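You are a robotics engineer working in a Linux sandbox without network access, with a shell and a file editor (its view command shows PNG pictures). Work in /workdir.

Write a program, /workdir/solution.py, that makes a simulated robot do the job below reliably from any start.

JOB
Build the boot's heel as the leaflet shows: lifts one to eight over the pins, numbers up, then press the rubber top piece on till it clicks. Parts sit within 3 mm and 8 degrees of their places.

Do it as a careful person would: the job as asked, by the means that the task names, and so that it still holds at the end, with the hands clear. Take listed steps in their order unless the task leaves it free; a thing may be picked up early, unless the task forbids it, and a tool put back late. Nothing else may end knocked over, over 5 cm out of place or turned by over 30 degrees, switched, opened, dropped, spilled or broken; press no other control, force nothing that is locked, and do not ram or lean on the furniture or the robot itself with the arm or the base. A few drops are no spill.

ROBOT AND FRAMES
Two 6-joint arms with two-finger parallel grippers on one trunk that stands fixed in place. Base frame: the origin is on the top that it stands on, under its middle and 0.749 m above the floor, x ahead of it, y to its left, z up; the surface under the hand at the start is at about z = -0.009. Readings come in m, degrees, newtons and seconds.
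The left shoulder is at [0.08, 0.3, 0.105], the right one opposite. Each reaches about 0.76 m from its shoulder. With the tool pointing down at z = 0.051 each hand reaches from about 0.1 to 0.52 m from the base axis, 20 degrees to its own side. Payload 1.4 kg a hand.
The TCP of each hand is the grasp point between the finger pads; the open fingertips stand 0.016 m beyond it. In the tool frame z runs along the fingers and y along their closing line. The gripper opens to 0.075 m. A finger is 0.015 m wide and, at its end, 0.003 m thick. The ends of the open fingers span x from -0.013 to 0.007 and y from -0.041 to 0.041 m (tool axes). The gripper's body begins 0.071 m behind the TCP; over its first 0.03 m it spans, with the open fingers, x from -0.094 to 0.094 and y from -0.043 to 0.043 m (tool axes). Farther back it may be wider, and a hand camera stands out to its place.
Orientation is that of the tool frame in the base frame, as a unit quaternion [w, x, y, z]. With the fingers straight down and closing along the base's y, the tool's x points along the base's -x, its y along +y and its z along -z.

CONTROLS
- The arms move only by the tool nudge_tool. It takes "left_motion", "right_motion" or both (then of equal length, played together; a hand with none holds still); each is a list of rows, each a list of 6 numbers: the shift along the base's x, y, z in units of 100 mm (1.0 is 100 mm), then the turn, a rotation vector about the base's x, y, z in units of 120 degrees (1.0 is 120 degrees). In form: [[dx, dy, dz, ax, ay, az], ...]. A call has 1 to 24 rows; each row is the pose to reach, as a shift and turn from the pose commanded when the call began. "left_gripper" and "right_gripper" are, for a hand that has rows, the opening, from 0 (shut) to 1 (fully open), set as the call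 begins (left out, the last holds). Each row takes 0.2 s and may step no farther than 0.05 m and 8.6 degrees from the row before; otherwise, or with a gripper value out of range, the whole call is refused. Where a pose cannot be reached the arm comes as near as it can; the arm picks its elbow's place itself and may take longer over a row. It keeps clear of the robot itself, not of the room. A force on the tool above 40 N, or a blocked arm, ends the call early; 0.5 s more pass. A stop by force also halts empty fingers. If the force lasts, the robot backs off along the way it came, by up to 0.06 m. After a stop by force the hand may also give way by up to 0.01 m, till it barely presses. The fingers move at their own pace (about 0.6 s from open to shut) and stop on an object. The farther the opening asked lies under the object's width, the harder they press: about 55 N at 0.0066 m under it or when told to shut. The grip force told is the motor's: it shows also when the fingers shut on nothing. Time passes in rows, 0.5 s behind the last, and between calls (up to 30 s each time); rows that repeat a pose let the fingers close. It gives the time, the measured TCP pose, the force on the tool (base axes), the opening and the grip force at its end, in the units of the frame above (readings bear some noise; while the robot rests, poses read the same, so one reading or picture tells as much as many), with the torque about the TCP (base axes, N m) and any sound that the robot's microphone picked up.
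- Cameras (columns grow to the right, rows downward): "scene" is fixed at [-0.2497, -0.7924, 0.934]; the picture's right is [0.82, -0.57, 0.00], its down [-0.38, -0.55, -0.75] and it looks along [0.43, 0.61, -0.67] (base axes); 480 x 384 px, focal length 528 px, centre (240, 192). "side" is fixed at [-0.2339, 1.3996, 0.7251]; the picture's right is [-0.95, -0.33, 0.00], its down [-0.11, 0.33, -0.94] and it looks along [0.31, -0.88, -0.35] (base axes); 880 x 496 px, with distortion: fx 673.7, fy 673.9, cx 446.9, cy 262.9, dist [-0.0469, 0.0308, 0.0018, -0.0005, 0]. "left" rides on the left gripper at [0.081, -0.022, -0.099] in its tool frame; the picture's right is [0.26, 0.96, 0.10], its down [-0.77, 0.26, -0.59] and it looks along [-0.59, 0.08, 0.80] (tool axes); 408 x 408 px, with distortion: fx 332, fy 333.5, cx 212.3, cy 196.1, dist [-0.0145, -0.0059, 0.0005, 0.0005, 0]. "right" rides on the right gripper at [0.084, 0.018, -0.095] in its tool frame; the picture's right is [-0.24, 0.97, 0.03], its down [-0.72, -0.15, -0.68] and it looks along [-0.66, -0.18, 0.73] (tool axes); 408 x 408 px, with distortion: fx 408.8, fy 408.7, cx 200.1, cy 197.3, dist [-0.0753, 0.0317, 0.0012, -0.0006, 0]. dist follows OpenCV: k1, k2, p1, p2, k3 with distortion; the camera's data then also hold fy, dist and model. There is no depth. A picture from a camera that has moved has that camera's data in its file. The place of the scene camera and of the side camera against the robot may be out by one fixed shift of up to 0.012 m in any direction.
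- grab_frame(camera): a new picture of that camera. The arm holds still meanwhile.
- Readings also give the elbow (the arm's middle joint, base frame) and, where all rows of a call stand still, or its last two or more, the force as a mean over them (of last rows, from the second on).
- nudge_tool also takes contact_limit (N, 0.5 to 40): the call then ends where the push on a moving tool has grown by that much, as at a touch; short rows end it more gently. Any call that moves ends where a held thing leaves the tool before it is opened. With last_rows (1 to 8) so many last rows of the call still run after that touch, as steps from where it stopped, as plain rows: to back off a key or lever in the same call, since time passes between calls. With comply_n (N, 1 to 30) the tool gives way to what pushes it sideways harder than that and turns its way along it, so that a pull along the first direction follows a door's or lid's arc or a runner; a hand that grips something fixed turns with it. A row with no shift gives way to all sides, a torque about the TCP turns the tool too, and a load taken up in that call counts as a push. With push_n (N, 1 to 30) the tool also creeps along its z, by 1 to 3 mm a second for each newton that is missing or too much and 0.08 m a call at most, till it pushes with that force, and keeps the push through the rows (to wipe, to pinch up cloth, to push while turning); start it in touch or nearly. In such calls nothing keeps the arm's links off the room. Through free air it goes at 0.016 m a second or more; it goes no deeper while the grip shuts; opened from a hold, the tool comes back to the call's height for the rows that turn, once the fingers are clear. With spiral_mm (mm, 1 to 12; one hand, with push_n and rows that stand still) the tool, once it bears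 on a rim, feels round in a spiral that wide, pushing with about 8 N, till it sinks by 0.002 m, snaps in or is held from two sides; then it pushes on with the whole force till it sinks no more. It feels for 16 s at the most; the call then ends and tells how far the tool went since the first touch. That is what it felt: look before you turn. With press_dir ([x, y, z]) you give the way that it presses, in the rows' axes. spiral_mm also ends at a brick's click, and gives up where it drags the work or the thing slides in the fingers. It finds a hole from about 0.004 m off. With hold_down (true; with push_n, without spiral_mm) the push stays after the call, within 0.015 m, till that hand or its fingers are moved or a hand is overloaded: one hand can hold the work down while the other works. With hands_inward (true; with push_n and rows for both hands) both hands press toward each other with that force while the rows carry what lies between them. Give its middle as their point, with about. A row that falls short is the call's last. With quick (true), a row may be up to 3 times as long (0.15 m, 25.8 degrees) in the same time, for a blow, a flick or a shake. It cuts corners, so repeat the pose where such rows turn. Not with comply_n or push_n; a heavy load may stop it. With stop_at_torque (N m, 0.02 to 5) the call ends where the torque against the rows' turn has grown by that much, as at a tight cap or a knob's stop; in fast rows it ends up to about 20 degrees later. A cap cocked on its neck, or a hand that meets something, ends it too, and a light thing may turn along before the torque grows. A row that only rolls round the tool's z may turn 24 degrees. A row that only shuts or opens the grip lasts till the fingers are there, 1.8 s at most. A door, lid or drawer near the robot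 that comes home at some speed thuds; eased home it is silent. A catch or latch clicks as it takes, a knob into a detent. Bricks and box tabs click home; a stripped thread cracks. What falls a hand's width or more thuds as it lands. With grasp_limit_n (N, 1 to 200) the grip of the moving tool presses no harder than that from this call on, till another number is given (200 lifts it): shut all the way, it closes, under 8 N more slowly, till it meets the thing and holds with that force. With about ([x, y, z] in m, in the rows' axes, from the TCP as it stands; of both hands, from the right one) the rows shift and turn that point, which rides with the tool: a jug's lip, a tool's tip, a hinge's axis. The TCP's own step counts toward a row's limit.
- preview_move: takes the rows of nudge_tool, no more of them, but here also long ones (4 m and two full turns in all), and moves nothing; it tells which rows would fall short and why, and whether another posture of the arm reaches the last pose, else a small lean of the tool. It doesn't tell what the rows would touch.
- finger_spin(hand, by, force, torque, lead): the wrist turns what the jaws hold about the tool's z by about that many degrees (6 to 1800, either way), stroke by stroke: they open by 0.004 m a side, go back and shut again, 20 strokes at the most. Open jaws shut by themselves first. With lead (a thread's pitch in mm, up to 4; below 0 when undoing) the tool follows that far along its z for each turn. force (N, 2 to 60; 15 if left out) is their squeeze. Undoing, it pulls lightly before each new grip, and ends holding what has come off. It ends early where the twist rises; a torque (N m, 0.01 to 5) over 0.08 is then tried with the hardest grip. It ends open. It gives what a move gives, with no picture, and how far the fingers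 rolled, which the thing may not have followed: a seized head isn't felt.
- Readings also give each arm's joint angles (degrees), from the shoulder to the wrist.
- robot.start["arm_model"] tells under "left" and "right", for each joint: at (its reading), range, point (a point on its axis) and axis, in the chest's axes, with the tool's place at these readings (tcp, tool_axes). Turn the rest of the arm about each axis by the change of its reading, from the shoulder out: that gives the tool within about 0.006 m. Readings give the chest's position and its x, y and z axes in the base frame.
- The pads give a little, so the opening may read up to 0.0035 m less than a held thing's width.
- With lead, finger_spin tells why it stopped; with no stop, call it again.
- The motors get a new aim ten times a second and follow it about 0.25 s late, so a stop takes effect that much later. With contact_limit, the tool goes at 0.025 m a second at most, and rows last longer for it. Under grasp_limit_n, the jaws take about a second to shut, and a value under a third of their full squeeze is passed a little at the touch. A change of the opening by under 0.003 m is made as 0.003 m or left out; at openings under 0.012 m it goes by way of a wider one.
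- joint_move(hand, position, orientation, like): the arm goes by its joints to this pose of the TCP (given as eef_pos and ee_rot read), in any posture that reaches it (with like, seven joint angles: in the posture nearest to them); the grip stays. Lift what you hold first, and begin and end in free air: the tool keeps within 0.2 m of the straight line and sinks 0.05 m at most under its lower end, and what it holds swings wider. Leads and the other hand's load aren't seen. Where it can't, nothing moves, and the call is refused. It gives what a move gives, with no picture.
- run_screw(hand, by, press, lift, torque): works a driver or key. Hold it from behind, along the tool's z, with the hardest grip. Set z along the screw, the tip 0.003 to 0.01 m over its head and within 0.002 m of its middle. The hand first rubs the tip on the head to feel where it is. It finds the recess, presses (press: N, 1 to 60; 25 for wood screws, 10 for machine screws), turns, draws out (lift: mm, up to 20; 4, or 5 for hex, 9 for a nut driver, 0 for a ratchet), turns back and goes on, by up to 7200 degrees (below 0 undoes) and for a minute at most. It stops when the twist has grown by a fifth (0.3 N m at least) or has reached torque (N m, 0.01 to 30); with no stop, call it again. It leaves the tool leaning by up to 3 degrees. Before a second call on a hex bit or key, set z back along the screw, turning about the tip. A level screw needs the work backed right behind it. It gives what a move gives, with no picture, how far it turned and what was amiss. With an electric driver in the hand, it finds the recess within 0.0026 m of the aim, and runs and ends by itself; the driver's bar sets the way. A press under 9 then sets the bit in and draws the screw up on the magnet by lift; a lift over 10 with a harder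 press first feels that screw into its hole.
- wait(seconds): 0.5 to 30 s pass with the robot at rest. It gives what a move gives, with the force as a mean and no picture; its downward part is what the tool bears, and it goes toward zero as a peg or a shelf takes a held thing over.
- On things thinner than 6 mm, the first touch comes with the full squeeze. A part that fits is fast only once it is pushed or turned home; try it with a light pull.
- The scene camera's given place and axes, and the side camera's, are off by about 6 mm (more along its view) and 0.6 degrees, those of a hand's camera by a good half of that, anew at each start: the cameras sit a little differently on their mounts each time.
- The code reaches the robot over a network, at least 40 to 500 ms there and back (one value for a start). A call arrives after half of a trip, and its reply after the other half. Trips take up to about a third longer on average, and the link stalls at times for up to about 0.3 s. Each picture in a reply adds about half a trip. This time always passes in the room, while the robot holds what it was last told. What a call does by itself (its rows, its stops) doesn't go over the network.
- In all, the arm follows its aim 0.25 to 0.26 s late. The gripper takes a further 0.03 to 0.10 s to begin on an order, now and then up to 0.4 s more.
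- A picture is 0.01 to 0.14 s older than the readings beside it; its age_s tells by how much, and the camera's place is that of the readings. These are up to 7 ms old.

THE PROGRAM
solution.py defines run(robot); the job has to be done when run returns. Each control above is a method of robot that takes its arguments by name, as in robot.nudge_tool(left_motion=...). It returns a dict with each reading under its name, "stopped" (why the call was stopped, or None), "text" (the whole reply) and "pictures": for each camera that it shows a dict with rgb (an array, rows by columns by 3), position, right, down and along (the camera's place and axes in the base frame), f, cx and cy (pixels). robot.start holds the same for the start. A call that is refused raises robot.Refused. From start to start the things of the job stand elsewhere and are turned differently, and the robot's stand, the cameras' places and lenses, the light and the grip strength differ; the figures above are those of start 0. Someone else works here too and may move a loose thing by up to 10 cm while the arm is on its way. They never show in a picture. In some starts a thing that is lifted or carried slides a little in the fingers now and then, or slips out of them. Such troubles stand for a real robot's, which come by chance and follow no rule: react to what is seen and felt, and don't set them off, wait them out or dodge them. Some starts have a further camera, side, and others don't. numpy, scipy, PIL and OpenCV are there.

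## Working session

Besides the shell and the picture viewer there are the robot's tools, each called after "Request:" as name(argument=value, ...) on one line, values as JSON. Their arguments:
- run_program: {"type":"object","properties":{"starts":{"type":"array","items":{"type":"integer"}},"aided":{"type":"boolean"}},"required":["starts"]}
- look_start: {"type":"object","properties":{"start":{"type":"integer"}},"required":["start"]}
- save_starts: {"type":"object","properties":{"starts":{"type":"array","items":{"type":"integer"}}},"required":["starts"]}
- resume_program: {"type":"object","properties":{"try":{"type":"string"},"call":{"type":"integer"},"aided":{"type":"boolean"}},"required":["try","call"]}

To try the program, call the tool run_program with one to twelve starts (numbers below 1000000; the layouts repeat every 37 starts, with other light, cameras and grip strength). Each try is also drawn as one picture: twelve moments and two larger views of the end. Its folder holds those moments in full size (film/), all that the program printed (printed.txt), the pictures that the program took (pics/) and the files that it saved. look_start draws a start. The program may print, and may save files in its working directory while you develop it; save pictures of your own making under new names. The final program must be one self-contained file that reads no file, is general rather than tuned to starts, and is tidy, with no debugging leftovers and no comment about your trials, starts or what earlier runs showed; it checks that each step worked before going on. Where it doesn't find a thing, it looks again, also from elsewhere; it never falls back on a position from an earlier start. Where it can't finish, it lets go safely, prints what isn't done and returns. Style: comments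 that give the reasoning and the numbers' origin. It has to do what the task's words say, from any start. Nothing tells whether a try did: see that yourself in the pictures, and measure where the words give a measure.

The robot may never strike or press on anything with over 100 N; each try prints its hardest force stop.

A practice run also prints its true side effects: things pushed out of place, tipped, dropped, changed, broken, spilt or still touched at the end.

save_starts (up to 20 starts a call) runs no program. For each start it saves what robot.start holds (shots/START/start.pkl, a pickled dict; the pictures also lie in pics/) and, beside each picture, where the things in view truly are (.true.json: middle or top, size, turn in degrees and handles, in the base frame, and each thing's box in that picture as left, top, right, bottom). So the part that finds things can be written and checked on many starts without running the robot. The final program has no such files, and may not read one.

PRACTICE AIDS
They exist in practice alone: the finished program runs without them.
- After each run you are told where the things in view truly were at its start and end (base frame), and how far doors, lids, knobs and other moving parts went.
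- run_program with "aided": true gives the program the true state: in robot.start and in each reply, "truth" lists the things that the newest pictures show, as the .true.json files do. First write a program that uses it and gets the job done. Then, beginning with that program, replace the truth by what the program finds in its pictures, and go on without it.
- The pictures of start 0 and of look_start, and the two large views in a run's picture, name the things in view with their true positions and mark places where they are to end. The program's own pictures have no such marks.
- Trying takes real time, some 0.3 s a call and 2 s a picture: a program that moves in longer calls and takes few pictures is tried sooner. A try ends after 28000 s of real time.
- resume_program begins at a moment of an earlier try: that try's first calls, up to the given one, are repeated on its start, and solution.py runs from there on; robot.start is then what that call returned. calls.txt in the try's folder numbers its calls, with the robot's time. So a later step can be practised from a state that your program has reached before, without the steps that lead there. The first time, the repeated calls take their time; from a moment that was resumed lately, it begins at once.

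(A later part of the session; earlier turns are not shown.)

View /tmp/o.png

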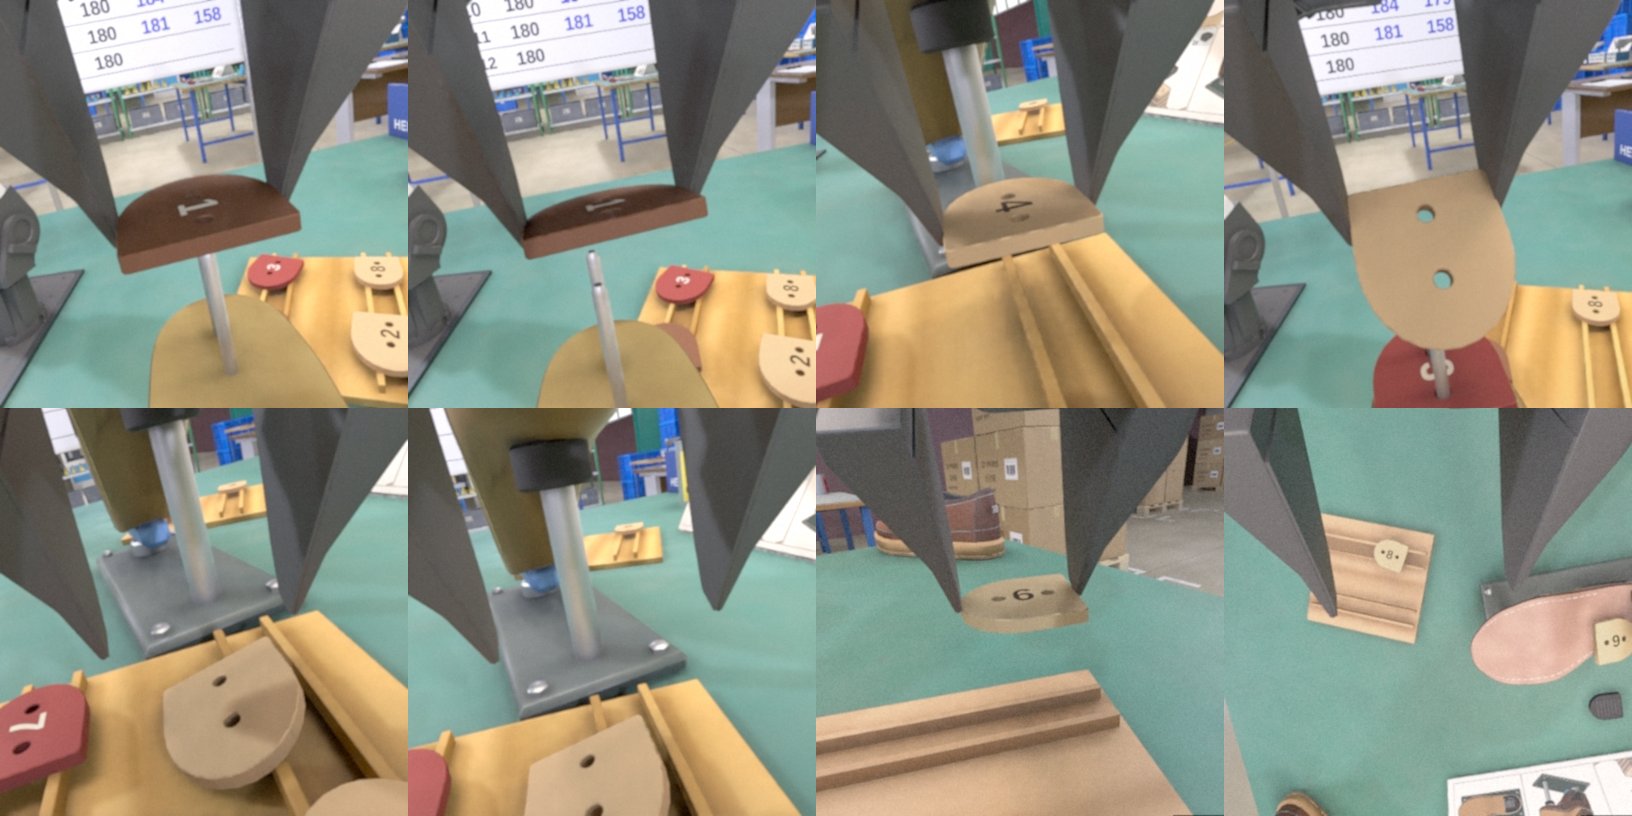

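```bash
cd /workdir/dev && wc -l src/*.py && cat src/a_base.py | cut -c1-220 && cat src/b_see.py
```

```text
  239 src/a_base.py
  405 src/b_see.py
  141 src/c_map.py
  149 src/d_arm.py
  201 src/e_bench.py
  371 src/f_job.py
 1506 total
"""Stack a boot's heel: lifts one to eight over the two pins, then the rubber top piece.

The arms are soft and their readings are off by millimetres and degrees, so the program
  1. sweeps both hand cameras over the bench and finds the parts, the boot and the leaflet,
  2. fits the arms' errors and the things' places together to all that it has seen (Map),
  3. takes each part by its edges, measures how it sits in the fingers, threads it on the pins
     and looks whether it lies home before it takes the next.
Lengths are in metres and angles in radians unless a name or a comment says otherwise.
"""
import collections
import functools
import itertools

import cv2
import numpy as np
from scipy import ndimage
from scipy.spatial.transform import Rotation

MM, DEG = 1e-3, np.pi / 180
UP = np.array([0.0, 0.0, 1.0])
HANDS = ("left", "right")

# The kit at its middle size, measured in rectified hand-camera pictures. It comes larger or
# smaller as a whole; Map fits that factor. A part's frame lies in its top face midway between
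# the holes, with x toward the flat edge. The heel's frame lies likewise on the bare sole.
TOP = 9                                   # the top piece goes on like a ninth lift
HOLES = np.array([[-10.575, 0, 0], [10.575, 0, 0]]) * MM
HOLE_RADIUS = 2.8 * MM
FLAT_EDGE = 22.1 * MM                     # the same on all parts
LIFT_THICK, TOP_THICK = 5.75 * MM, 8.3 * MM
RIB_HEIGHT = 16.6 * MM                    # of the boards' ribs over the bench
SEAT_HEIGHT = 123.5 * MM                  # of the sole at the pins, over the bench
PIN_LENGTH, PIN_RADIUS = 51.2 * MM, 2.0 * MM
SOLE = np.array([[-39, 0], [-32, -19], [-12, -30], [60, -33], [110, -37], [150, -30], [182, -13],
                 [194, 12], [182, 37], [150, 50], [115, 48], [75, 33], [50, 29], [-10, 30],
                 [-30, 21]]) * MM
LEAFLET_SIZE, LEAFLET_LEAN = (0.41, 0.30), 30 * DEG

# The printed numbers, one character a millimetre, with the flat edge to the right.
NUMBERS = """
...++++... ....++.... ..+++++... .....+++.. .++++++++. .......... ++++++++++ ..........
..+###+... ..+####+.. .+######.. ....+###.. .+#######+ ..+####+.. #########+ ..+####+..
.#####+... .+##++##+. +###+###+. ....+###.. .###+++++. .+##++##.. +########+ .###++##+.
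+##+##+... .##+..+##. +##+.+###. ...+####.. .###...... .##+..++.. .....+###+ .##...+#+.
.+.+##+... ......+##. .++..+###. ..+#++##.. .###++++.. .##....... .....###+. .##...+#+.
...+##+... ......##+. ...++###+. ..++.+##.. .#######+. +#+.+++... ....+###+. .+#+..##+.
...+##+... .....+##.. ...####+.. .+#+..##.. .########+ +#######.. ...+###+.. ..+####+..
...+##+... ....+##+.. ...+####+. +#+..+##.. .++++++##+ +##+..+#+. ...+##+... .+##++##..
....##+... ...###.... .....+###. +#++++##+. ......+### +##...+##. ..+###+... +##...+##.
...+##+... ..##+..... +++...###+ #########+ .++...+### +##...+##. ..+###+... +##...+##.
...+##+... .+#+...... ###+.+###+ +++++###+. +###+++##+ .##+..+#+. ..+##+.... +##...+##.
+########+ +###+++++. +#######+. .....+##.. .########+ .+##++##+. ..###+.... .##+.+##+.
+########+ +########. .+#####++. ......#+.. .+######+. ..+####+.. .+###+.... .+#####+..
.+++++++++ .......... ...++++... .......... ...++++... ....++.... ..+++..... ....++....
"""
NUMBER_MATCH = 0.86                       # on the pins the right number scores over 0.9

OPEN = 75 * MM
GIVE = 7 * MM                             # a full grip reads 2 mm under leather, 5 under rubber
# The hand in its tool frame, from the fingers' silhouettes; y counts outward from a pad.
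FINGER_TIP = np.array([6.0, 1.0, 15.0]) * MM     # the corner that a hand camera sees as the tip
PAD_MIDDLE, PAD_END = np.array([0, 0, 12]) * MM, np.array([[6, 0, 15.5], [-7, 0, 15.5]]) * MM
FINGER_HULL = np.array([[6, 0, 15], [6, 3, 15], [-7, 0, 15], [23, 0, -52], [14, 12, -52],
                        [-54, 0, -52], [5, 28, -74]]) * MM
PAD_HULL = np.vstack([FINGER_HULL[:3], np.array([[11, 0, 2], [9, 5, 2], [-17, 0, 2]]) * MM])
GRIPPER_FRONT = np.array([[x, y, z] for x, z in ((-60, -83), (-10, -59), (-40, -160))
                          for y in (-90, 0, 90)]) * MM


class Trouble(Exception):
    """A step did not work out; the text says how."""


def part_size(number):
    """Length, width and thickness: each part is a little smaller than the one before."""
    return np.array([(57.05 - 1.63 * (number - 1)) * MM, (54.97 - 2.04 * (number - 1)) * MM,
                     TOP_THICK if number == TOP else LIFT_THICK])


def part_outline(number, count=60):
    """Evenly spaced points and tangents round a part's top face: half an ellipse, two
    sides that close in by 0.75 mm, and the flat edge. The face ends 0.17 mm inside the width."""
    length, width, _ = part_size(number)
    half, waist = width / 2 - 0.17 * MM, -1.5 * MM
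    turn = np.linspace(0, np.pi, 40)
    back = np.c_[waist - (length - FLAT_EDGE + waist) * np.sin(turn), half * np.cos(turn)]
    end = half - 0.75 * MM
    corner = np.array([[FLAT_EDGE - 1.5 * MM, -end], [FLAT_EDGE, 1.5 * MM - end]])
    ring = np.vstack([back, corner, corner[::-1] * [1, -1], back[:1]])
    run = np.r_[0, np.cumsum(norm(np.diff(ring, axis=0)))]
    spots = (np.arange(count) + 0.5) / count * run[-1]
    points, ahead = (np.c_[np.interp(s, run, ring[:, 0]), np.interp(s, run, ring[:, 1]), 0 * s]
                     for s in (spots, spots + 0.1 * MM))
    return points, unit(ahead - points)


# ---------------------------------------------------------------------------------- geometry

def norm(vectors):
    return np.linalg.norm(vectors, axis=-1)


def unit(vectors):
    return vectors / (norm(vectors)[..., None] + 1e-12)


def rot(vector):
    return cv2.Rodrigues(np.asarray(vector, float))[0]


def rotvec(matrix):
    return Rotation.from_matrix(matrix).as_rotvec()


def pose(rotation=np.eye(3), place=(0, 0, 0)):
    frame = np.eye(4)
    frame[:3, :3], frame[:3, 3] = rotation, place
    return frame


def flat_pose(place, yaw=0.0):
    return pose(rot(UP * yaw), place)


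def yaw_of(frame):
    return np.arctan2(frame[1, 0], frame[0, 0])


def tilt_of(frame):
    return np.arccos(np.clip(frame[2, 2], -1, 1))


def inv(frame):
    return pose(frame[:3, :3].T, -frame[:3, :3].T @ frame[:3, 3])


def apply(frame, points):
    return np.asarray(points) @ frame[:3, :3].T + frame[:3, 3]


def nudged(frame, change):
    """The frame shifted by change[:3] and turned about its own origin by change[3:]."""
    return pose(rot(change[3:]) @ frame[:3, :3], frame[:3, 3] + change[:3])


def change_to(goal, frame):
    """The change for which nudged(frame, change) is the goal."""
    return np.r_[goal[:3, 3] - frame[:3, 3], rotvec(goal[:3, :3] @ frame[:3, :3].T)]


def raised(frame, height):
    return pose(frame[:3, :3], frame[:3, 3] + UP * height)


def grid(half_x, half_y, step):
    """Points of the plane z = 0, laid out like a picture taken from above."""
    nx, ny = round(half_x / step), round(half_y / step)
    x, y = np.meshgrid(np.arange(-nx, nx + 1) * step, np.arange(ny, -ny - 1, -1) * step)
    return np.dstack([x, y, 0 * x])


def circle(radius, count):
    turn = np.arange(count) * 2 * np.pi / count
    return radius * np.c_[np.cos(turn), np.sin(turn), 0 * turn]


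def blur(image, sigma):
    return cv2.GaussianBlur(np.asarray(image, np.float32), (0, 0), sigma)


def peaks(score, spacing, least):
    """Indices of the local maxima above `least`, best first."""
    found = np.argwhere((score == ndimage.maximum_filter(score, spacing)) & (score > least))
    return [tuple(index) for index in found[np.argsort(-score[tuple(found.T)])]]


def read_tool(reply, hand):
    w, x, y, z = reply[hand + "_ee_rot"]
    return pose(Rotation.from_quat([x, y, z, w]).as_matrix(), reply[hand + "_eef_pos"])


def camera_pose(picture):
    axes = np.array([picture["right"], picture["down"], picture["along"]], float).T
    u, _, vt = np.linalg.svd(axes)
    return pose(u @ vt, picture["position"])


class Chain:
    """One arm's kinematics as its motors read them."""

    REAL = [0, 1, 3, 4, 5, 6]             # the model's third joint is a dummy

    def __init__(self, start, hand):
        model = start["arm_model"][hand]
        chest = pose(np.array(start["chest axes"]).T, start["chest position"])
        self.hand = hand
        self.at = np.radians(model["at"])[self.REAL]
        self.low, self.high = np.radians(model["range"])[self.REAL].T
        self.points = apply(chest, np.array(model["point"])[self.REAL])
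        self.axes = unit(np.array(model["axis"])[self.REAL] @ chest[:3, :3].T)
        self.tool = read_tool(start, hand)
        self.mount = inv(self.tool) @ camera_pose(start["pictures"][hand])
        self.seeds = np.radians([[swing, 25, 75, 75, 90, roll] for swing in range(-120, 151, 30)
                                 for roll in (-80, 0, 80)])
        self.seed_tools = np.array([self.fk(q) for q in self.seeds])

    def links(self, q):
        """The tool's frame, and each joint's point and axis."""
        frame, points, axes = np.eye(4), [], []
        for point, axis, turn in zip(self.points, self.axes, q - self.at):
            points.append(apply(frame, point))
            axes.append(frame[:3, :3] @ axis)
            turned = rot(axis * turn)
            frame = frame @ pose(turned, point - turned @ point)
        return frame @ self.tool, np.array(points), np.array(axes)

    def fk(self, q):
        return self.links(q)[0]

    def jacobian(self, q, point=None):
        tool, points, axes = self.links(q)
        point = tool[:3, 3] if point is None else point
        return np.vstack([np.cross(axes, point - points).T, axes.T])

    def ik(self, goal, q=None):
        """The joint angles for this tool frame, near q if given; None where there are none."""
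        if q is None:
            q = self.seeds[(((self.seed_tools - goal) * [1, 1, 1, 20]) ** 2).sum((1, 2)).argmin()]
        for _ in range(25):
            tool, points, axes = self.links(q)
            miss = change_to(goal, tool)
            if np.abs(miss).max() < 2e-5:
                return q
            jac = np.vstack([np.cross(axes, tool[:3, 3] - points).T, axes.T])
            step = np.linalg.solve(jac.T @ jac + 1e-5 * np.eye(6), jac.T @ miss)
            q = q + step * min(1, 0.5 / np.abs(step).max())
        return None


# ---------------------------------------------------------------------------------- pictures

class View:
    """One hand-camera picture. `pose` is the best guess at where the camera truly was."""

    def __init__(self, picture, arm, q, lag, width):
        self.rgb = np.asarray(picture["rgb"], np.uint8)
        self.focal = np.array([picture["f"], picture.get("fy", picture["f"])])
        self.centre = np.array([picture["cx"], picture["cy"]]) - 0.5
        self.dist = np.asarray(picture.get("dist", np.zeros(5)), float)
        self.pose = camera_pose(picture)
        self.arm, self.lag, self.width = arm, lag, width
        self.q = arm.ik(self.pose @ inv(arm.mount), q)    # finer than the rounded joint readings
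        self.free = np.ones(self.rgb.shape[:2], np.uint8)
        self.sightings = []

    def project(self, points, camera=None):
        local = apply(inv(self.pose if camera is None else camera), points)
        x, y = np.moveaxis(local[..., :2] / np.maximum(local[..., 2:], 0.005), -1, 0)
        k1, k2, p1, p2, k3 = self.dist
        r2 = np.minimum(x * x + y * y, 1.0)               # the lens model ends with the picture
        gain = 1 + r2 * (k1 + r2 * (k2 + r2 * k3)) + 2 * np.clip(p1 * y + p2 * x, -0.01, 0.01)
        return np.stack([x * gain + p2 * r2, y * gain + p1 * r2], -1) * self.focal + self.centre

    def sample(self, pixels, image=None):
        image = np.asarray(self.rgb if image is None else image, np.float32)
        flat = np.clip(pixels.reshape(-1, 2), -9, 9999).astype(np.float32)
        rows = np.resize(flat, (len(flat) // 256 + 1, 256, 2))    # remap wants a picture's shape
        values = cv2.remap(image, rows, None, cv2.INTER_LINEAR)
        return values.reshape(-1, *image.shape[2:])[:len(flat)].reshape(
            pixels.shape[:-1] + image.shape[2:])

    def shows(self, pixels):
        return self.sample(pixels, self.free) > 0.99

    def hide(self, points, camera=None, rim=3):
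        """Leave out of account what lies behind the convex hull of these points."""
        hull = cv2.convexHull(self.project(points, camera).round().astype(np.int32))
        cv2.fillConvexPoly(self.free, hull, 0)
        cv2.polylines(self.free, [hull], True, 0, 2 * rim)

    def hide_hand(self, mount, hull=FINGER_HULL):
        self.free[:] = 0
        self.free[2:-2, 2:-2] = 1
        self.hide(GRIPPER_FRONT, mount)
        for side in (-1, 1):
            self.hide((hull + [0, self.width / 2, 0]) * [1, side, 1], mount)


class Sighting:
    """Points of a thing (in its frame, at middle size) seen at pixels, along given directions."""

    def __init__(self, points, pixels, normals, sigma):
        self.points, self.pixels, self.normals = points, pixels, normals
        self.sigma = np.broadcast_to(sigma, len(points))

    def __add__(self, other):
        return Sighting(*(np.concatenate([vars(self)[key], vars(other)[key]])
                          for key in ("points", "pixels", "normals", "sigma")))

    def misfit(self, view, frame, scale, camera=None):
        """Residuals in sigmas, their gradients by the points' places, and those places."""
        places = apply(frame, self.points * scale)
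        probes = places + np.vstack([np.zeros(3), 1e-5 * np.eye(3)])[:, None]
        miss = ((view.project(probes, camera) - self.pixels) * self.normals).sum(-1) / self.sigma
        return miss[0], (miss[1:] - miss[0]).T / 1e-5, places


def spot_sighting(points, pixels, sigma):
    return Sighting(np.repeat(points, 2, 0), np.repeat(pixels, 2, 0),
                    np.tile(np.eye(2), (len(points), 1)), sigma)


def by_change(gradient, places, origin):
    """Gradients by the points' places, turned into gradients by a change of their frame."""
    return np.c_[gradient, np.cross(places - origin, gradient)]


def find_fingertips(views):
    """The fingers stand still in the picture while the mat passes behind them."""
    view = views[0]
    mat = np.percentile([v.rgb[..., 1] - v.rgb[..., 0].astype(np.float32) for v in views], 80, 0)
    low, high = np.percentile(mat, [8, 70])
    labels = ndimage.label(mat < low + 0.45 * (high - low))[0]
    tips, pixels = [], []
    for side in (-1, 1):
        tip = (FINGER_TIP + [0, view.width / 2, 0]) * [1, side, 1]
        end, root = view.project([tip, tip - [0.015, 0, 0.03]], view.arm.mount)
        label = labels[tuple(np.clip(root[::-1].astype(int), 0, np.array(mat.shape) - 1))]
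        finger = np.argwhere(labels == label)[:, ::-1]
        finger = finger[norm(finger - end) < 60]
        if label and len(finger):
            along = unit(end - root)
< truncated lines 341-385 >
...r(np.log(view.sample(pixels, view.rgb[..., 1]) + 15), 0.8)
    disc = cv2.getStructuringElement(cv2.MORPH_ELLIPSE, (17, 17))
    return [(cv2.morphologyEx(face, kind, disc) * view.shows(pixels))[8:-8, 8:-8]
            for kind in (cv2.MORPH_BLACKHAT, cv2.MORPH_TOPHAT)]


def number_scores(view, frame, scale):
    """How well the face between the holes matches each number."""
    marks = strokes(view, frame, scale, 0.5 * MM)
    scores = [cv2.matchTemplate(marks[number % 2], glyph(number), cv2.TM_CCOEFF_NORMED).max()
              for number in range(1, TOP)]
    shown = view.shows(view.project(apply(frame, number_field() * scale))).mean() > 0.9
    return np.array(scores) * shown


def find_number(view, frame, scale, number, reach=7 * MM):
    """Seek the number of a lift on the pins near this frame: (match, shift of the frame).
    The stack's layers are too much alike to tell by their edges which is the uppermost."""
    behind = -unit(apply(inv(frame), view.pose[:3, 3]) * [1, 1, 0])
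    apart = number_field() - HOLES[:, None, None]
    apart -= behind * np.maximum(apart @ behind, 0)[..., None]
    beside_pins = (norm(apart).min(0) > PIN_RADIUS + MM).astype(np.float32)
    match = cv2.matchTemplate(strokes(view, frame, scale, reach)[number % 2], glyph(number),
                              cv2.TM_CCOEFF_NORMED, mask=beside_pins)
    match = np.where(abs(match) <= 1, match, 0)
    shift = grid(reach, reach, 0.5 * MM).reshape(-1, 3)[match.argmax()]
    return match.max(), frame[:3, :3] @ shift * scale


def hole_sighting(view, frame, scale):
    """A hole's middle is found to 0.1 pixel. Light on its wall makes it seem 0.2 mm deeper
    and shifts it by some 0.07 mm."""
    sigma = 0.1 + 0.07 * MM * view.focal[0] / norm(frame[:3, 3] - view.pose[:3, 3])
    return spot_sighting(HOLES - 0.2 * MM * UP, view.project(apply(frame, HOLES * scale)), sigma)


def find_hole_pairs(view, plane, reach):
    """Pairs of holes within `reach` of the plane's origin, each way round: (frame, scale)."""
    places = apply(plane, grid(reach, reach, 0.8 * MM))
    pixels = view.project(places)
    red = blur(np.log(view.sample(pixels, view.rgb[..., 0]) + 15), 0.7)
    rim = np.min([np.roll(red, step, (0, 1)) for step in circle(5, 12)[:, :2].round().astype(int)],
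                 axis=0)
    darker = blur(rim - blur(red, 1.3), 0.9) * view.shows(pixels)
    holes = [centre_hole(view, plane, places[index]) for index in peaks(darker, 9, 0.1)[:40]]
    for first, second in itertools.permutations([h for h in holes if h is not None], 2):
        scale = norm(second - first) / norm(HOLES[1] - HOLES[0])
        if 0.8 < scale < 1.22:
            ahead, normal = unit(second - first), plane[:3, 2]
            yield pose(np.c_[ahead, np.cross(normal, ahead), normal], (first + second) / 2), scale


def find_lifts(view, plane, reach):
    """The lifts whose numbers show in about this plane: {number: (frame, scale)}."""
    found, best = {}, {}
    for frame, scale in find_hole_pairs(view, plane, reach):
        scores = number_scores(view, frame, scale)
        number = int(scores.argmax()) + 1
        if scores.max() > 0.8:
            merit = scores.max() + 0.5 * outline_support(view, frame, scale, number)
            if merit > best.get(number, 0):               # the outline tells an 8's way round
                best[number], found[number] = merit, (frame, scale)
    return {number: lift for number, lift in found.items()
            if all(best[number] >= best[other] or norm(lift[0][:3, 3] - rival[0][:3, 3]) > 5 * MM
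                   for other, rival in found.items())}


def edge_profiles(view, frame, scale, points, tangents, reach):
    """Looks across a thing's edges. Gives their pixels and normals, the steps along the normals
    (half pixels, out to `reach`) and the colour's change per pixel, against the brightness."""
    pixels = view.project(apply(frame, points * scale))
    along = unit(view.project(apply(frame, points * scale + tangents * 0.1 * MM)) - pixels)
    normals = along[:, ::-1] * [-1, 1]
    steps = np.arange(-2 * reach, 2 * reach + 1) / 2
    spots = (pixels[:, None, None] + normals[:, None, None] * steps[:, None, None]
             + along[:, None, None] * np.arange(-2, 3)[:, None])
    colours = view.sample(spots).mean(2)
    change = norm(ndimage.gaussian_filter1d(colours, 1.4, axis=1, order=1, mode="nearest")) * 2
    change /= norm(colours).mean(1, keepdims=True) + 50
    return pixels, normals, steps, change * view.shows(spots).all(2)


def crests(profiles, steps, weights):
    """The step at which each profile has its best crest, and the crest's height."""
    before, middle, after = profiles[:, :-2], profiles[:, 1:-1], profiles[:, 2:]
    height = middle * (middle >= np.maximum(before, after)) * (np.minimum(before, after) > 0)
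    shift = 0.25 * (after - before) / np.maximum(2 * middle - before - after, 1e-9)
    best = np.arange(len(profiles)), (height * weights[..., 1:-1]).argmax(1)
    return (steps[1:-1] + shift)[best], height[best]


def edge_sighting(view, frame, scale, points, tangents, reach, sigma):
    pixels, normals, steps, change = edge_profiles(view, frame, scale, points, tangents, reach)
    offset, height = crests(change, steps, 1 / (1 + (steps / reach) ** 2))
    clear = height > 0.015
    return Sighting(points[clear], (pixels + normals * offset[:, None])[clear], normals[clear], sigma)


def part_edges(view, frame, scale, number):
    """Points and tangents of the edges that show: round the top face, and the bottom's near
    side. On black rubber only the silhouette counts, and so does a wall too thin to make out.
    The edges are bevelled, so they show a few tenths of a millimetre inside the part."""
    points, tangents = part_outline(number)
    outward = np.cross(tangents, UP)
    points = points - 0.1 * MM * outward
    camera = apply(inv(frame), view.pose[:3, 3])
    facing = (outward * unit(camera - points * scale)).sum(1)
    wall = facing * LIFT_THICK * view.focal[0] / norm(camera)
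    top = (facing < 0) | (wall > 5) & (number != TOP)
    points = np.vstack([(points - np.outer(np.where(facing > 0, 0.35, 0.13), MM * UP))[top],
                        points[facing > 0] - UP * (part_size(number)[2] - 0.2 * MM)])
    shown = view.shows(view.project(apply(frame, points * scale)))
    return points[shown], np.vstack([tangents[top], tangents[facing > 0]])[shown]


def part_sighting(view, frame, scale, number, reach=3):
    return edge_sighting(view, frame, scale, *part_edges(view, frame, scale, number), reach, 1)


def outline_support(view, frame, scale, number):
    """The share of a part's edges that the picture has within about a pixel."""
    miss = part_sighting(view, frame, scale, number, 4).misfit(view, frame, scale)[0]
    return np.exp(-miss ** 2 / 4).sum() / max(len(part_edges(view, frame, scale, number)[0]), 25)


def fit_part(view, frame, scale, number, spread, axes=np.eye(3), reaches=(12, 8, 5, 3)):
    """The frame at which a part matches one picture. `spread` tells how far the given frame
    may be off, along and about the axes."""
    guess, stiffness = frame, np.kron(np.eye(2), axes.T) / np.array(spread)[:, None]
    for reach in reaches:
        sighting = part_sighting(view, frame, scale, number, reach)
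        for _ in range(3):
            miss, gradient, places = sighting.misfit(view, frame, scale)
            weight = (1 + (4 * miss * sighting.sigma / reach) ** 2) ** -0.5
            rows = np.vstack([by_change(gradient, places, frame[:3, 3]) * weight[:, None], stiffness])
            misses = np.r_[miss * weight, stiffness @ change_to(frame, guess)]
            frame = nudged(frame, -np.linalg.lstsq(rows, misses, rcond=None)[0])
    return frame


def pin_sighting(view, heel, scale, covered, reach):
    """The pins' sides above the height up to which lifts cover them; on the bare sole also the
    pins' feet. Their tips are left out: they shine, and melt into the leaflet behind them."""
    camera = apply(inv(heel), view.pose[:3, 3])
    toward = unit(camera * [1, 1, 0])
    across = np.cross(UP, toward)
    sides = sorted((hole + way * PIN_RADIUS * across for hole in HOLES for way in (-1, 1)),
                   key=across.dot)
    if abs(HOLES[0] @ across) < PIN_RADIUS + MM:          # one pin stands before the other
        sides = sides[::3]
    points = np.array([side + UP * height for side in sides
                       for height in np.arange(covered + MM, PIN_LENGTH - 3 * MM, 3 * MM)])
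    pixels, normals, steps, change = edge_profiles(view, heel, scale, points, UP, reach)
    shift = steps[np.sqrt(change).sum(0).argmax()]
    offset, height = crests(change, steps, abs(steps - shift) <= 3)
    clear = height > 0.015
    sighting = Sighting(points[clear], (pixels + normals * offset[:, None])[clear], normals[clear], 1)
    if not covered:
        heel = heel @ pose(place=across * shift * norm(camera - 0.025 * UP) / view.focal[0])
        feet = edge_sighting(view, heel, scale, HOLES + toward * PIN_RADIUS, across, reach, 0.5)
        sighting += feet
    return sighting


def pins_in_holes(view, frame, scale):
    """Whether both holes of a lift are filled with steel, which is bluer than the leather."""
    def blueness(points):
        red, _, blue = view.sample(view.project(apply(frame, (HOLES[:, None] + points) * scale))).mean(1).T
        return np.log((blue + 8) / (red + 8))
    beside = np.array([[0, y, 0] for y in (-7, -5.5, 5.5, 7)]) * MM
    return (blueness(circle(0.7 * MM, 6) + MM * UP) - blueness(beside)).min() > 0.12


def match_shape(views, cue, centre, reach, step, inside, outside, yaws=np.arange(0, 360, 3) * DEG):
    """The level frame near `centre` at which cue(rgb) is high at the inside points and low at
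    the outside points in all views. The points lie on a few heights."""
    places = centre + grid(reach, reach, step)
    points = np.vstack([inside, outside])
    weights = np.r_[np.full(len(inside), 1 / len(inside)), np.full(len(outside), -1 / len(outside))]
    cues = [cue(view.rgb.astype(np.float32)) for view in views]
    layers = {}
    for height in np.unique(points[:, 2]):
        pixels = [view.project(places + UP * height) for view in views]
        shown = np.array([view.shows(spots) for view, spots in zip(views, pixels)])
        values = np.array([view.sample(*pair) for view, pair in zip(views, zip(pixels, cues))])
        layers[height] = ((values - 0.4) * shown).sum(0) / (shown.sum(0) + 0.3)
    half, best = int(norm(points[:, :2]).max() / step) + 1, (-1, None)
    for yaw in yaws:
        columns, rows = (half + (points @ rot(UP * yaw).T)[:, :2] / [step, -step]).round().astype(int).T
        score = 0
        for height, layer in layers.items():
            kernel = np.zeros((2 * half + 1, 2 * half + 1))
            np.add.at(kernel, (rows, columns), weights * (points[:, 2] == height))
            score = score + cv2.filter2D(layer, -1, kernel, borderType=cv2.BORDER_CONSTANT)
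        if score.max() > best[0]:
            best = score.max(), flat_pose(places.reshape(-1, 3)[score.argmax()], yaw)
    return best


def find_heel(views, centre, scale):
    """The heel's frame: first by the sole's outline, then by the two pins on it."""
    def warm(rgb):                        # the sole is far redder than blue, unlike mat and stand
        return np.clip((rgb[..., 0] - rgb[..., 2]) / (rgb[..., 0] + rgb[..., 2] + 20) / 0.15, 0, 1)

    def thin_dark(rgb):
        red = blur(np.log(rgb[..., 0] + 15), 0.7)
        return np.minimum(cv2.morphologyEx(red, cv2.MORPH_BLACKHAT, np.ones((11, 11))) / 0.4, 1)
    points = (grid(0.135, 0.07, 4 * MM) + [0.075, 0.013, 0]).reshape(-1, 3)
    points[:, 2] = np.digitize(points[:, 0], [0.05, 0.09]) * 0.012      # the forefoot is higher
    depth = np.array([cv2.pointPolygonTest(np.float32(SOLE / MM), point[:2] / MM, True)
                      for point in points])
    sole = match_shape(views, warm, centre, 0.3, 3 * MM,
                       points[depth > 0] * scale, points[(depth < 0) & (depth > -14)] * scale)[1]
    views = [view for view in views if view.shows(view.project(sole[:3, 3]))]
    pins = np.vstack([HOLES * scale + UP * height * MM for height in (2, 7, 12, 20)])
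    around = np.vstack([pin + circle(6 * MM, 4) for pin in pins[:2]] + [pins[:2] - UP * 9 * MM] * 4)
    return match_shape(views, thin_dark, sole[:3, 3], 35 * MM, 0.7 * MM, pins, around,
                       yaw_of(sole) + np.arange(-5, 6) * DEG)[1]


def find_leaflet(views, bench):
    """The frame at the middle of the white leaflet's foot, with x the way that it leans."""
    def white(rgb):
        return np.clip((rgb.min(2) / (rgb.max(2) + 1) - 0.75) / 0.15, 0, 1) * (rgb.max(2) > 110)
    (width, length), slope = LEAFLET_SIZE, np.tan(LEAFLET_LEAN)
    heights = np.linspace(0, 0.8 * length * np.cos(LEAFLET_LEAN), 4) + 0.015
    across = np.linspace(-0.47, 0.47, 21) * width
    beside = [[z * slope, side * 0.55 * width, z] for z in heights for side in (-1, 1)]
    return match_shape(views, white, np.array([0.45, 0, bench]), 0.65, 10 * MM,
                       np.array([[z * slope, y, z] for z in heights for y in across]),
                       np.array(beside + [[-0.025, y, heights[0]] for y in across]))


def mat_counts(views, places):
    """For each place: how many views show it, and how many of them show the green or blue mat."""
    shown = mat = 0
    for view in views:
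        pixels = view.project(places)
        red, green, _ = np.moveaxis(view.sample(pixels, blur(view.rgb, 1.5)), -1, 0)
        shown += view.shows(pixels)
        mat += view.shows(pixels) & (green > 1.15 * red + 8)
    return shown, mat


def find_top_piece(view, plane, reach, scale):
    """The frame of the black part if it lies in about this plane, else None."""
    places = apply(plane, grid(reach, reach, 2 * MM))
    pixels = view.project(places - UP * TOP_THICK / 2)
    shown, rgb = view.shows(pixels), view.sample(pixels)
    light, colour = np.log(rgb.max(-1) + 15), np.ptp(rgb, axis=-1) / (rgb.max(-1) + 15)

    def ring(image, radius):
        return [np.roll(image, step, (0, 1)) for step in circle(radius, 16)[:, :2].round().astype(int)]
    core = np.sort(ring(np.where(shown, light, 6), 7) + ring(light, 3), axis=0)[-5]
    darker = np.clip(np.sort(ring(light * shown, 16), axis=0)[5] - core, 0, 1)
    # Rubber is grey and lies on something coloured, unlike brown lifts or the leaflet's drawings.
    darker *= np.mean(ring(colour, 16), 0) > np.mean(ring(colour, 5), 0) + 0.08
    best = 0.86, None
    for index in peaks(blur(darker, 1.5), 15, 0.2)[:3]:
        for yaw in np.arange(0, 360, 45) * DEG:
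            frame = fit_part(view, flat_pose(places[index], yaw), scale, TOP,
                             [5 * MM, 5 * MM, 3 * MM, DEG, DEG, 30 * DEG])
            support = outline_support(view, frame, scale, TOP)
            if support > best[0]:
                best = support, frame
    return best[1]
```

```bash
cd /workdir/dev && cat src/c_map.py src/d_arm.py
```

```text
# ---------------------------------------------------------------------------------- the map

class Thing:
    """Something whose frame Map fits. With a height (over the bench, at middle size) it is
    taken to lie level there, give or take `leeway`. For a lift on the pins, the height counts
    from the `heel`."""

    def __init__(self, frame, height, leeway=0.3 * MM, heel=None):
        self.frame, self.height, self.leeway, self.heel = frame, height, leeway, heel


class Map:
    """A least-squares fit of both arms' errors, the kit's size, the bench's height and the
    things' frames to all sightings so far."""

    # An arm's errors: how large each may be, and what it is on average. Both come from fitting
    # camera poses that were measured on the lifts' holes.
    SPREAD = np.r_[np.array([1, 1, 1, 2.5, 2.5, 2.5]) * DEG,          # the joints' zeros
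                   np.array([0.01, 0.3, 0.4, 0.5, 0.5, 0.01]) * DEG,  # sag per lever of the hand
                   np.full(6, 0.08 * DEG),                            # backlash
                   np.full(12, 0.5 * DEG),                            # eccentric encoders
                   np.full(3, 4 * MM), np.full(3, 0.3 * DEG),         # the camera on the hand
                   np.full(3, 8 * MM), np.full(3, 0.7 * DEG)]         # the arm on the bench
    USUAL = np.r_[np.zeros(6), np.array([0, 0.4, 0.5, 0.55, 0.6, 0]) * DEG,
                  np.array([0.17, 0.05, 0.02, 0.06, 0.02, 0.06]) * DEG, np.zeros(24)]
    JITTER = np.array([0.08, 0.04, 0.04, 0.06, 0.06, 0.06]) * DEG     # what that model leaves over
    SIZE = len(SPREAD)

    def __init__(self):
        self.errors = {hand: self.USUAL.copy() for hand in HANDS}
        self.scale, self.bench = 1.0, -5 * MM
        self.views, self.fingertips = [], {}

    def mount(self, arm):
        return nudged(arm.mount, self.errors[arm.hand][30:36])

    @staticmethod
    def joint_terms(arm, q, lag):
        """The matrix that turns an arm's first 30 errors into errors of its joint angles."""
        hand = apply(arm.fk(q), [-0.03, 0, -0.1])
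        lever = -arm.jacobian(q, hand)[2] / [1, 0.3, 0.3, 0.1, 0.1, 0.1]
        lever[2] -= 0.9                   # the elbow's usual load counts as part of its zero
        swing = q - np.radians([0, 0, 90, 75, 90, 0])
        terms = np.ones(6), lever, np.clip(lag / (0.4 * DEG), -1, 1), np.sin(swing), np.cos(swing) - 1
        return np.hstack([np.diag(term) for term in terms])

    def true_tool(self, arm, q, lag=np.zeros(6), terms=None):
        errors = self.errors[arm.hand]
        terms = self.joint_terms(arm, q, lag) if terms is None else terms
        foot = pose(place=arm.points[0])
        return nudged(foot, errors[36:]) @ inv(foot) @ arm.fk(q + terms @ errors[:30])

    def add(self, view):
        view.terms = self.joint_terms(view.arm, view.q, view.lag)
        view.jacobian = view.arm.jacobian(view.q, view.pose[:3, 3])
        view.jitter = np.zeros(6)
        self.place(view)
        view.hide_hand(self.mount(view.arm))
        self.views.append(view)

    def place(self, view):
        view.tool = self.true_tool(view.arm, view.q + view.jitter, terms=view.terms)
        view.pose = view.tool @ self.mount(view.arm)

    def fit(self, rounds=3, tolerance=3.0):
        """Gauss-Newton; residuals beyond `tolerance` sigmas count less and less."""
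        views = [view for view in self.views if view.sightings]
        things = list(dict.fromkeys(thing for view in views for thing, _ in view.sightings))
        first = {"left": 2, "right": 2 + self.SIZE}
        first.update({thing: 2 + 2 * self.SIZE + 6 * i for i, thing in enumerate(things)})
        count = 2 + 2 * self.SIZE + 6 * len(things)
        for _ in range(rounds):
            rows = self.prior_rows(things, first, count)
            normal, jitters = rows.T @ rows, []
            for view in views:
                rows, own = self.view_rows(view, first, count, tolerance)
                jitters.append(np.linalg.solve(own.T @ own, own.T @ rows))
                normal += rows.T @ (rows - own @ jitters[-1])     # the view's jitter drops out
            step = np.r_[-np.linalg.solve(normal[:-1, :-1], normal[:-1, -1]), 1]
            self.scale, self.bench = self.scale + step[0], self.bench + step[1]
            for hand in HANDS:
                self.errors[hand] += step[first[hand]:][:self.SIZE]
            for thing in things:
                thing.frame = nudged(thing.frame, step[first[thing]:][:6])
            for view, jitter in zip(views, jitters):
                view.jitter -= jitter @ step
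                self.place(view)
        for view in self.views:
            if not view.sightings:
                self.place(view)

    def prior_rows(self, things, first, count):
        """What is known beforehand, as rows of gradients with the residual in the last column."""
        rows = np.c_[np.eye(count), np.zeros(count)]
        rows[0, -1], rows[1, -1] = self.scale - 1, self.bench + 5 * MM
        spread = np.r_[0.03, 8 * MM, self.SPREAD, self.SPREAD,
                       np.tile([0.05, 0.05, 0.05, 1, 1, 1], len(things))]
        tips = []
        for hand in HANDS:
            rows[first[hand]:first[hand] + self.SIZE, -1] = self.errors[hand] - self.USUAL
        for hand, (view, sighting) in self.fingertips.items():
            mount = self.mount(view.arm)
            miss, gradient, places = sighting.misfit(view, np.eye(4), 1, mount)
            tips.append(np.c_[np.zeros((len(miss), count)), miss])
            tips[-1][:, first[hand] + 30:][:, :6] = -by_change(gradient, places, mount[:3, 3])
        for thing in things:
            z = first[thing] + 2
            if thing.heel:                # the holes leave 0.8 mm of play round the pins
                own = slice(z - 2, z + 4)
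                rows[own, first[thing.heel]:][:, :6], rows[z, 0] = -np.eye(6), -thing.height
                rows[own, -1] = change_to(thing.frame, raised(thing.heel.frame, thing.height * self.scale))
                spread[own] = 0.4 * MM, 0.4 * MM, thing.leeway, 0.2 * DEG, 0.2 * DEG, 2.5 * DEG
            else:
                rows[z, :2] = -thing.height, -1
                rows[z, -1] = thing.frame[2, 3] - self.bench - thing.height * self.scale
                rows[z + 1:z + 3, -1] = np.cross(UP, thing.frame[:3, 2])[:2]
                # The leeway widens where the pictures keep saying that it lies otherwise.
                spread[z:z + 3] = np.hypot([thing.leeway, 0.1 * DEG, 0.1 * DEG], rows[z:z + 3, -1] / 3)
        return np.vstack([rows / spread[:, None]] + tips)

    def view_rows(self, view, first, count, tolerance):
        """A view's rows as in prior_rows, and their gradients by its own joint jitter."""
        arm, camera = view.arm, view.pose[:3, 3]
        rows = [np.c_[np.zeros((6, count)), view.jitter / self.JITTER]]
        own = [np.diag(1 / self.JITTER)]
        for thing, sighting in view.sightings:
            miss, gradient, places = sighting.misfit(view, thing.frame, self.scale)
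            weight = (1 + (miss / tolerance) ** 2) ** -0.5
            miss, gradient = miss * weight, gradient * weight[:, None]
            by_camera = -by_change(gradient, places, camera)
            own.append(by_camera @ view.jacobian)
            block = np.c_[np.zeros((len(miss), count)), miss]
            block[:, 0] = (gradient * (places - thing.frame[:3, 3])).sum(1) / self.scale
            block[:, first[thing]:][:, :6] = by_change(gradient, places, thing.frame[:3, 3])
            block[:, first[arm.hand]:][:, :self.SIZE] = np.c_[
                own[-1] @ view.terms, by_camera @ np.kron(np.eye(2), view.tool[:3, :3]),
                -by_change(gradient, places, arm.points[0])]
            rows.append(block)
        return np.vstack(rows), np.vstack(own)


# ---------------------------------------------------------------------------------- the arms

class Stopped(Trouble):
    """The robot ended a move early."""


class Arm(Chain):
    """Moves one arm to true poses. `q` holds the commanded joint angles."""

    # How far each joint rests behind its command, from slow ramps in free air.
    FRICTION = np.array([0.3, 1.0, 0.5, 0.65, 0.55, 0.45]) * DEG
    # Balls (x, y, z, radius) that cover the fingers' roots and the gripper's body.
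    BALLS = np.array([[-12, -42, -40, 24], [-12, 42, -40, 24], [-50, -30, -95, 34],
                      [-50, 30, -95, 34], [-44, 0, -125, 48]]) * MM

    def __init__(self, robot, hand, world):
        super().__init__(robot.start, hand)
        self.robot, self.world = robot, world
        self.q, self.reply = self.at, robot.start
        self.clicked = False

    def read(self, name):
        return np.asarray(self.reply[f"{self.hand}_{name}"], float)

    def joints(self):
        return np.radians(self.read("joint angles"))[self.REAL]

    def where(self):
        """The tool's true frame now."""
        q = self.joints()
        tool = self.world.true_tool(self, q, q - self.q)
        return pose(tool[:3, :3], tool[:3, 3] + self.read("eef_pos") - self.fk(q)[:3, 3])

    def solve(self, goal, q=None):
        """The joint angles that put the tool truly at this frame, or None."""
        q = self.ik(goal) if q is None else q
        for _ in range(2):
            if q is not None:
                q = self.ik(self.fk(q) @ inv(self.world.true_tool(self, q)) @ goal, q)
        return q

    def aim(self, goal, q=None):
        """Likewise, but also None beyond a joint's range."""
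        q = self.solve(goal, q)
        return q if q is not None and self.slack(q) > 0 else None

    def slack(self, q):
        return min((q - self.low).min(), (self.high - q).min())

    def balls(self, q):
        """Centres and radii of balls that cover the hand, its camera, the wrist and the forearm."""
        tool, joints = self.world.true_tool(self, q), self.links(q)[1]
        centres = np.vstack([apply(tool, self.BALLS[:, :3]), apply(tool @ self.mount, -0.012 * UP),
                             np.linspace(joints[2], joints[3], 4), joints[4]])
        return centres, np.r_[self.BALLS[:, 3], 0.03, np.full(5, 0.045)]

    def send(self, path, opening=None, **options):
        """Run through these joint angles, one row of nudge_tool each."""
        if opening is not None:
            options[self.hand + "_gripper"] = float(np.clip(opening / OPEN, 0, 1))
        for first in range(0, len(path), 24):
            piece = path[first:first + 24]
            rows = np.array([change_to(self.fk(q), self.fk(self.q)) for q in piece])
            options[self.hand + "_motion"] = (rows / np.repeat([0.1, 120 * DEG], 3)).tolist()
            try:
                self.reply, self.q = self.robot.nudge_tool(**options), piece[-1]
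            except self.robot.Refused as refusal:
                raise Trouble(f"a move was refused ({refusal})") from refusal
            heard = self.reply["text"].partition("heard:")[2].split("\n")[0]
            self.clicked |= "snap" in heard or "click" in heard
            if self.reply["stopped"]:
                why = self.reply["stopped"]
                self.relax()
                raise Stopped(why.split(";")[0])

    def relax(self):
        """Make the measured pose the commanded one. A push leaves the command centimetres
        beyond the work, and the hand would plunge there as soon as it opened."""
        if "is now the measured one" not in (self.reply["stopped"] or ""):
            position, orientation, like = (self.read(name).tolist()
                                           for name in ("eef_pos", "ee_rot", "joint angles"))
            try:
                self.robot.joint_move(hand=self.hand, position=position, orientation=orientation,
                                      like=like)
            except self.robot.Refused:    # a stop at a touch also takes the command back
                self.robot.nudge_tool(**{self.hand + "_motion": [[0, 0, -0.1, 0, 0, 0]]},
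                                      contact_limit=0.5)
        self.q = self.joints()

    def route(self, *stops):
        """Joint angles from here through the stops, in steps short enough for one row each."""
        path = [self.q]
        for stop in stops:
            speeds = [self.jacobian(q) @ (stop - path[-1]) for q in np.linspace(path[-1], stop, 9)]
            count = int(max(max(norm(v[:3]) / 0.042, norm(v[3:]) / (7.5 * DEG)) for v in speeds))
            path += list(np.linspace(path[-1], stop, count + 2)[1:])
        return path[1:] + path[-1:]

    def stroke(self, q, height, step):
        """Joint angles that take the tool straight up or down from q, as well as they can."""
        tool, path = self.world.true_tool(self, q), [q]
        for level in np.linspace(0, height, int(abs(height) / step) + 2)[1:]:
            ahead = self.solve(raised(tool, level), path[-1])
            path.append(path[-1] if ahead is None else np.clip(ahead, self.low, self.high))
        return path[1:]

    def rise(self, height, step=8 * MM, **options):
        self.send(self.stroke(self.q, height, step), **options)

    def grip(self, opening):
        self.send([self.q] * 5, opening)

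    def press(self, *forces, **options):
        """Push straight down with each force in turn, till something clicks or gives way."""
        try:
            for force in forces:
                self.send([self.q] * 12, push_n=force, press_dir=[0, 0, -1], **options)
                if self.clicked:
                    break
            self.relax()
        except Stopped:
            pass
        self.send([self.q])

    def land(self, goal, within=0.6 * MM):
        """Come down to a true tool frame. The joints stick, so small corrections do nothing or
        jump; instead the same run-in, in which every joint moves, is repeated with the last
        miss added to it. A stroke on down from here keeps its line."""
        end = self.aim(goal, self.q)
        if end is None:
            raise Trouble("a pose is out of reach")
        travel = end - self.stroke(end, 15 * MM, 15 * MM)[-1]
        way = np.where(abs(travel) > 0.1 * DEG, np.sign(travel), np.sign(end - self.seeds[13]))
        run_in = way * np.maximum(abs(travel), 2 * self.FRICTION + 0.6 * DEG)
        end = end + way * self.FRICTION
        for gain in (1, 0.7, 0.5, 0.5, 0.4, 0.4):
            path = [end - run_in * share for share in (1, 1, 0.75, 0.5, 0.3, 0.12, 0, 0)]
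            self.send(self.route(path[0])[:-1] + path)
            miss = change_to(goal, self.where())
            if norm(miss[:2]) < within and abs(miss[2]) < 3 * within:
                break
            end = end + gain * np.linalg.solve(self.jacobian(end), miss)
            end = np.clip(end, self.low, self.high)

    def look(self):
        picture = self.robot.grab_frame(camera=self.hand)["pictures"][self.hand]
        return View(picture, self, self.joints(), self.joints() - self.q, self.read("width"))
```

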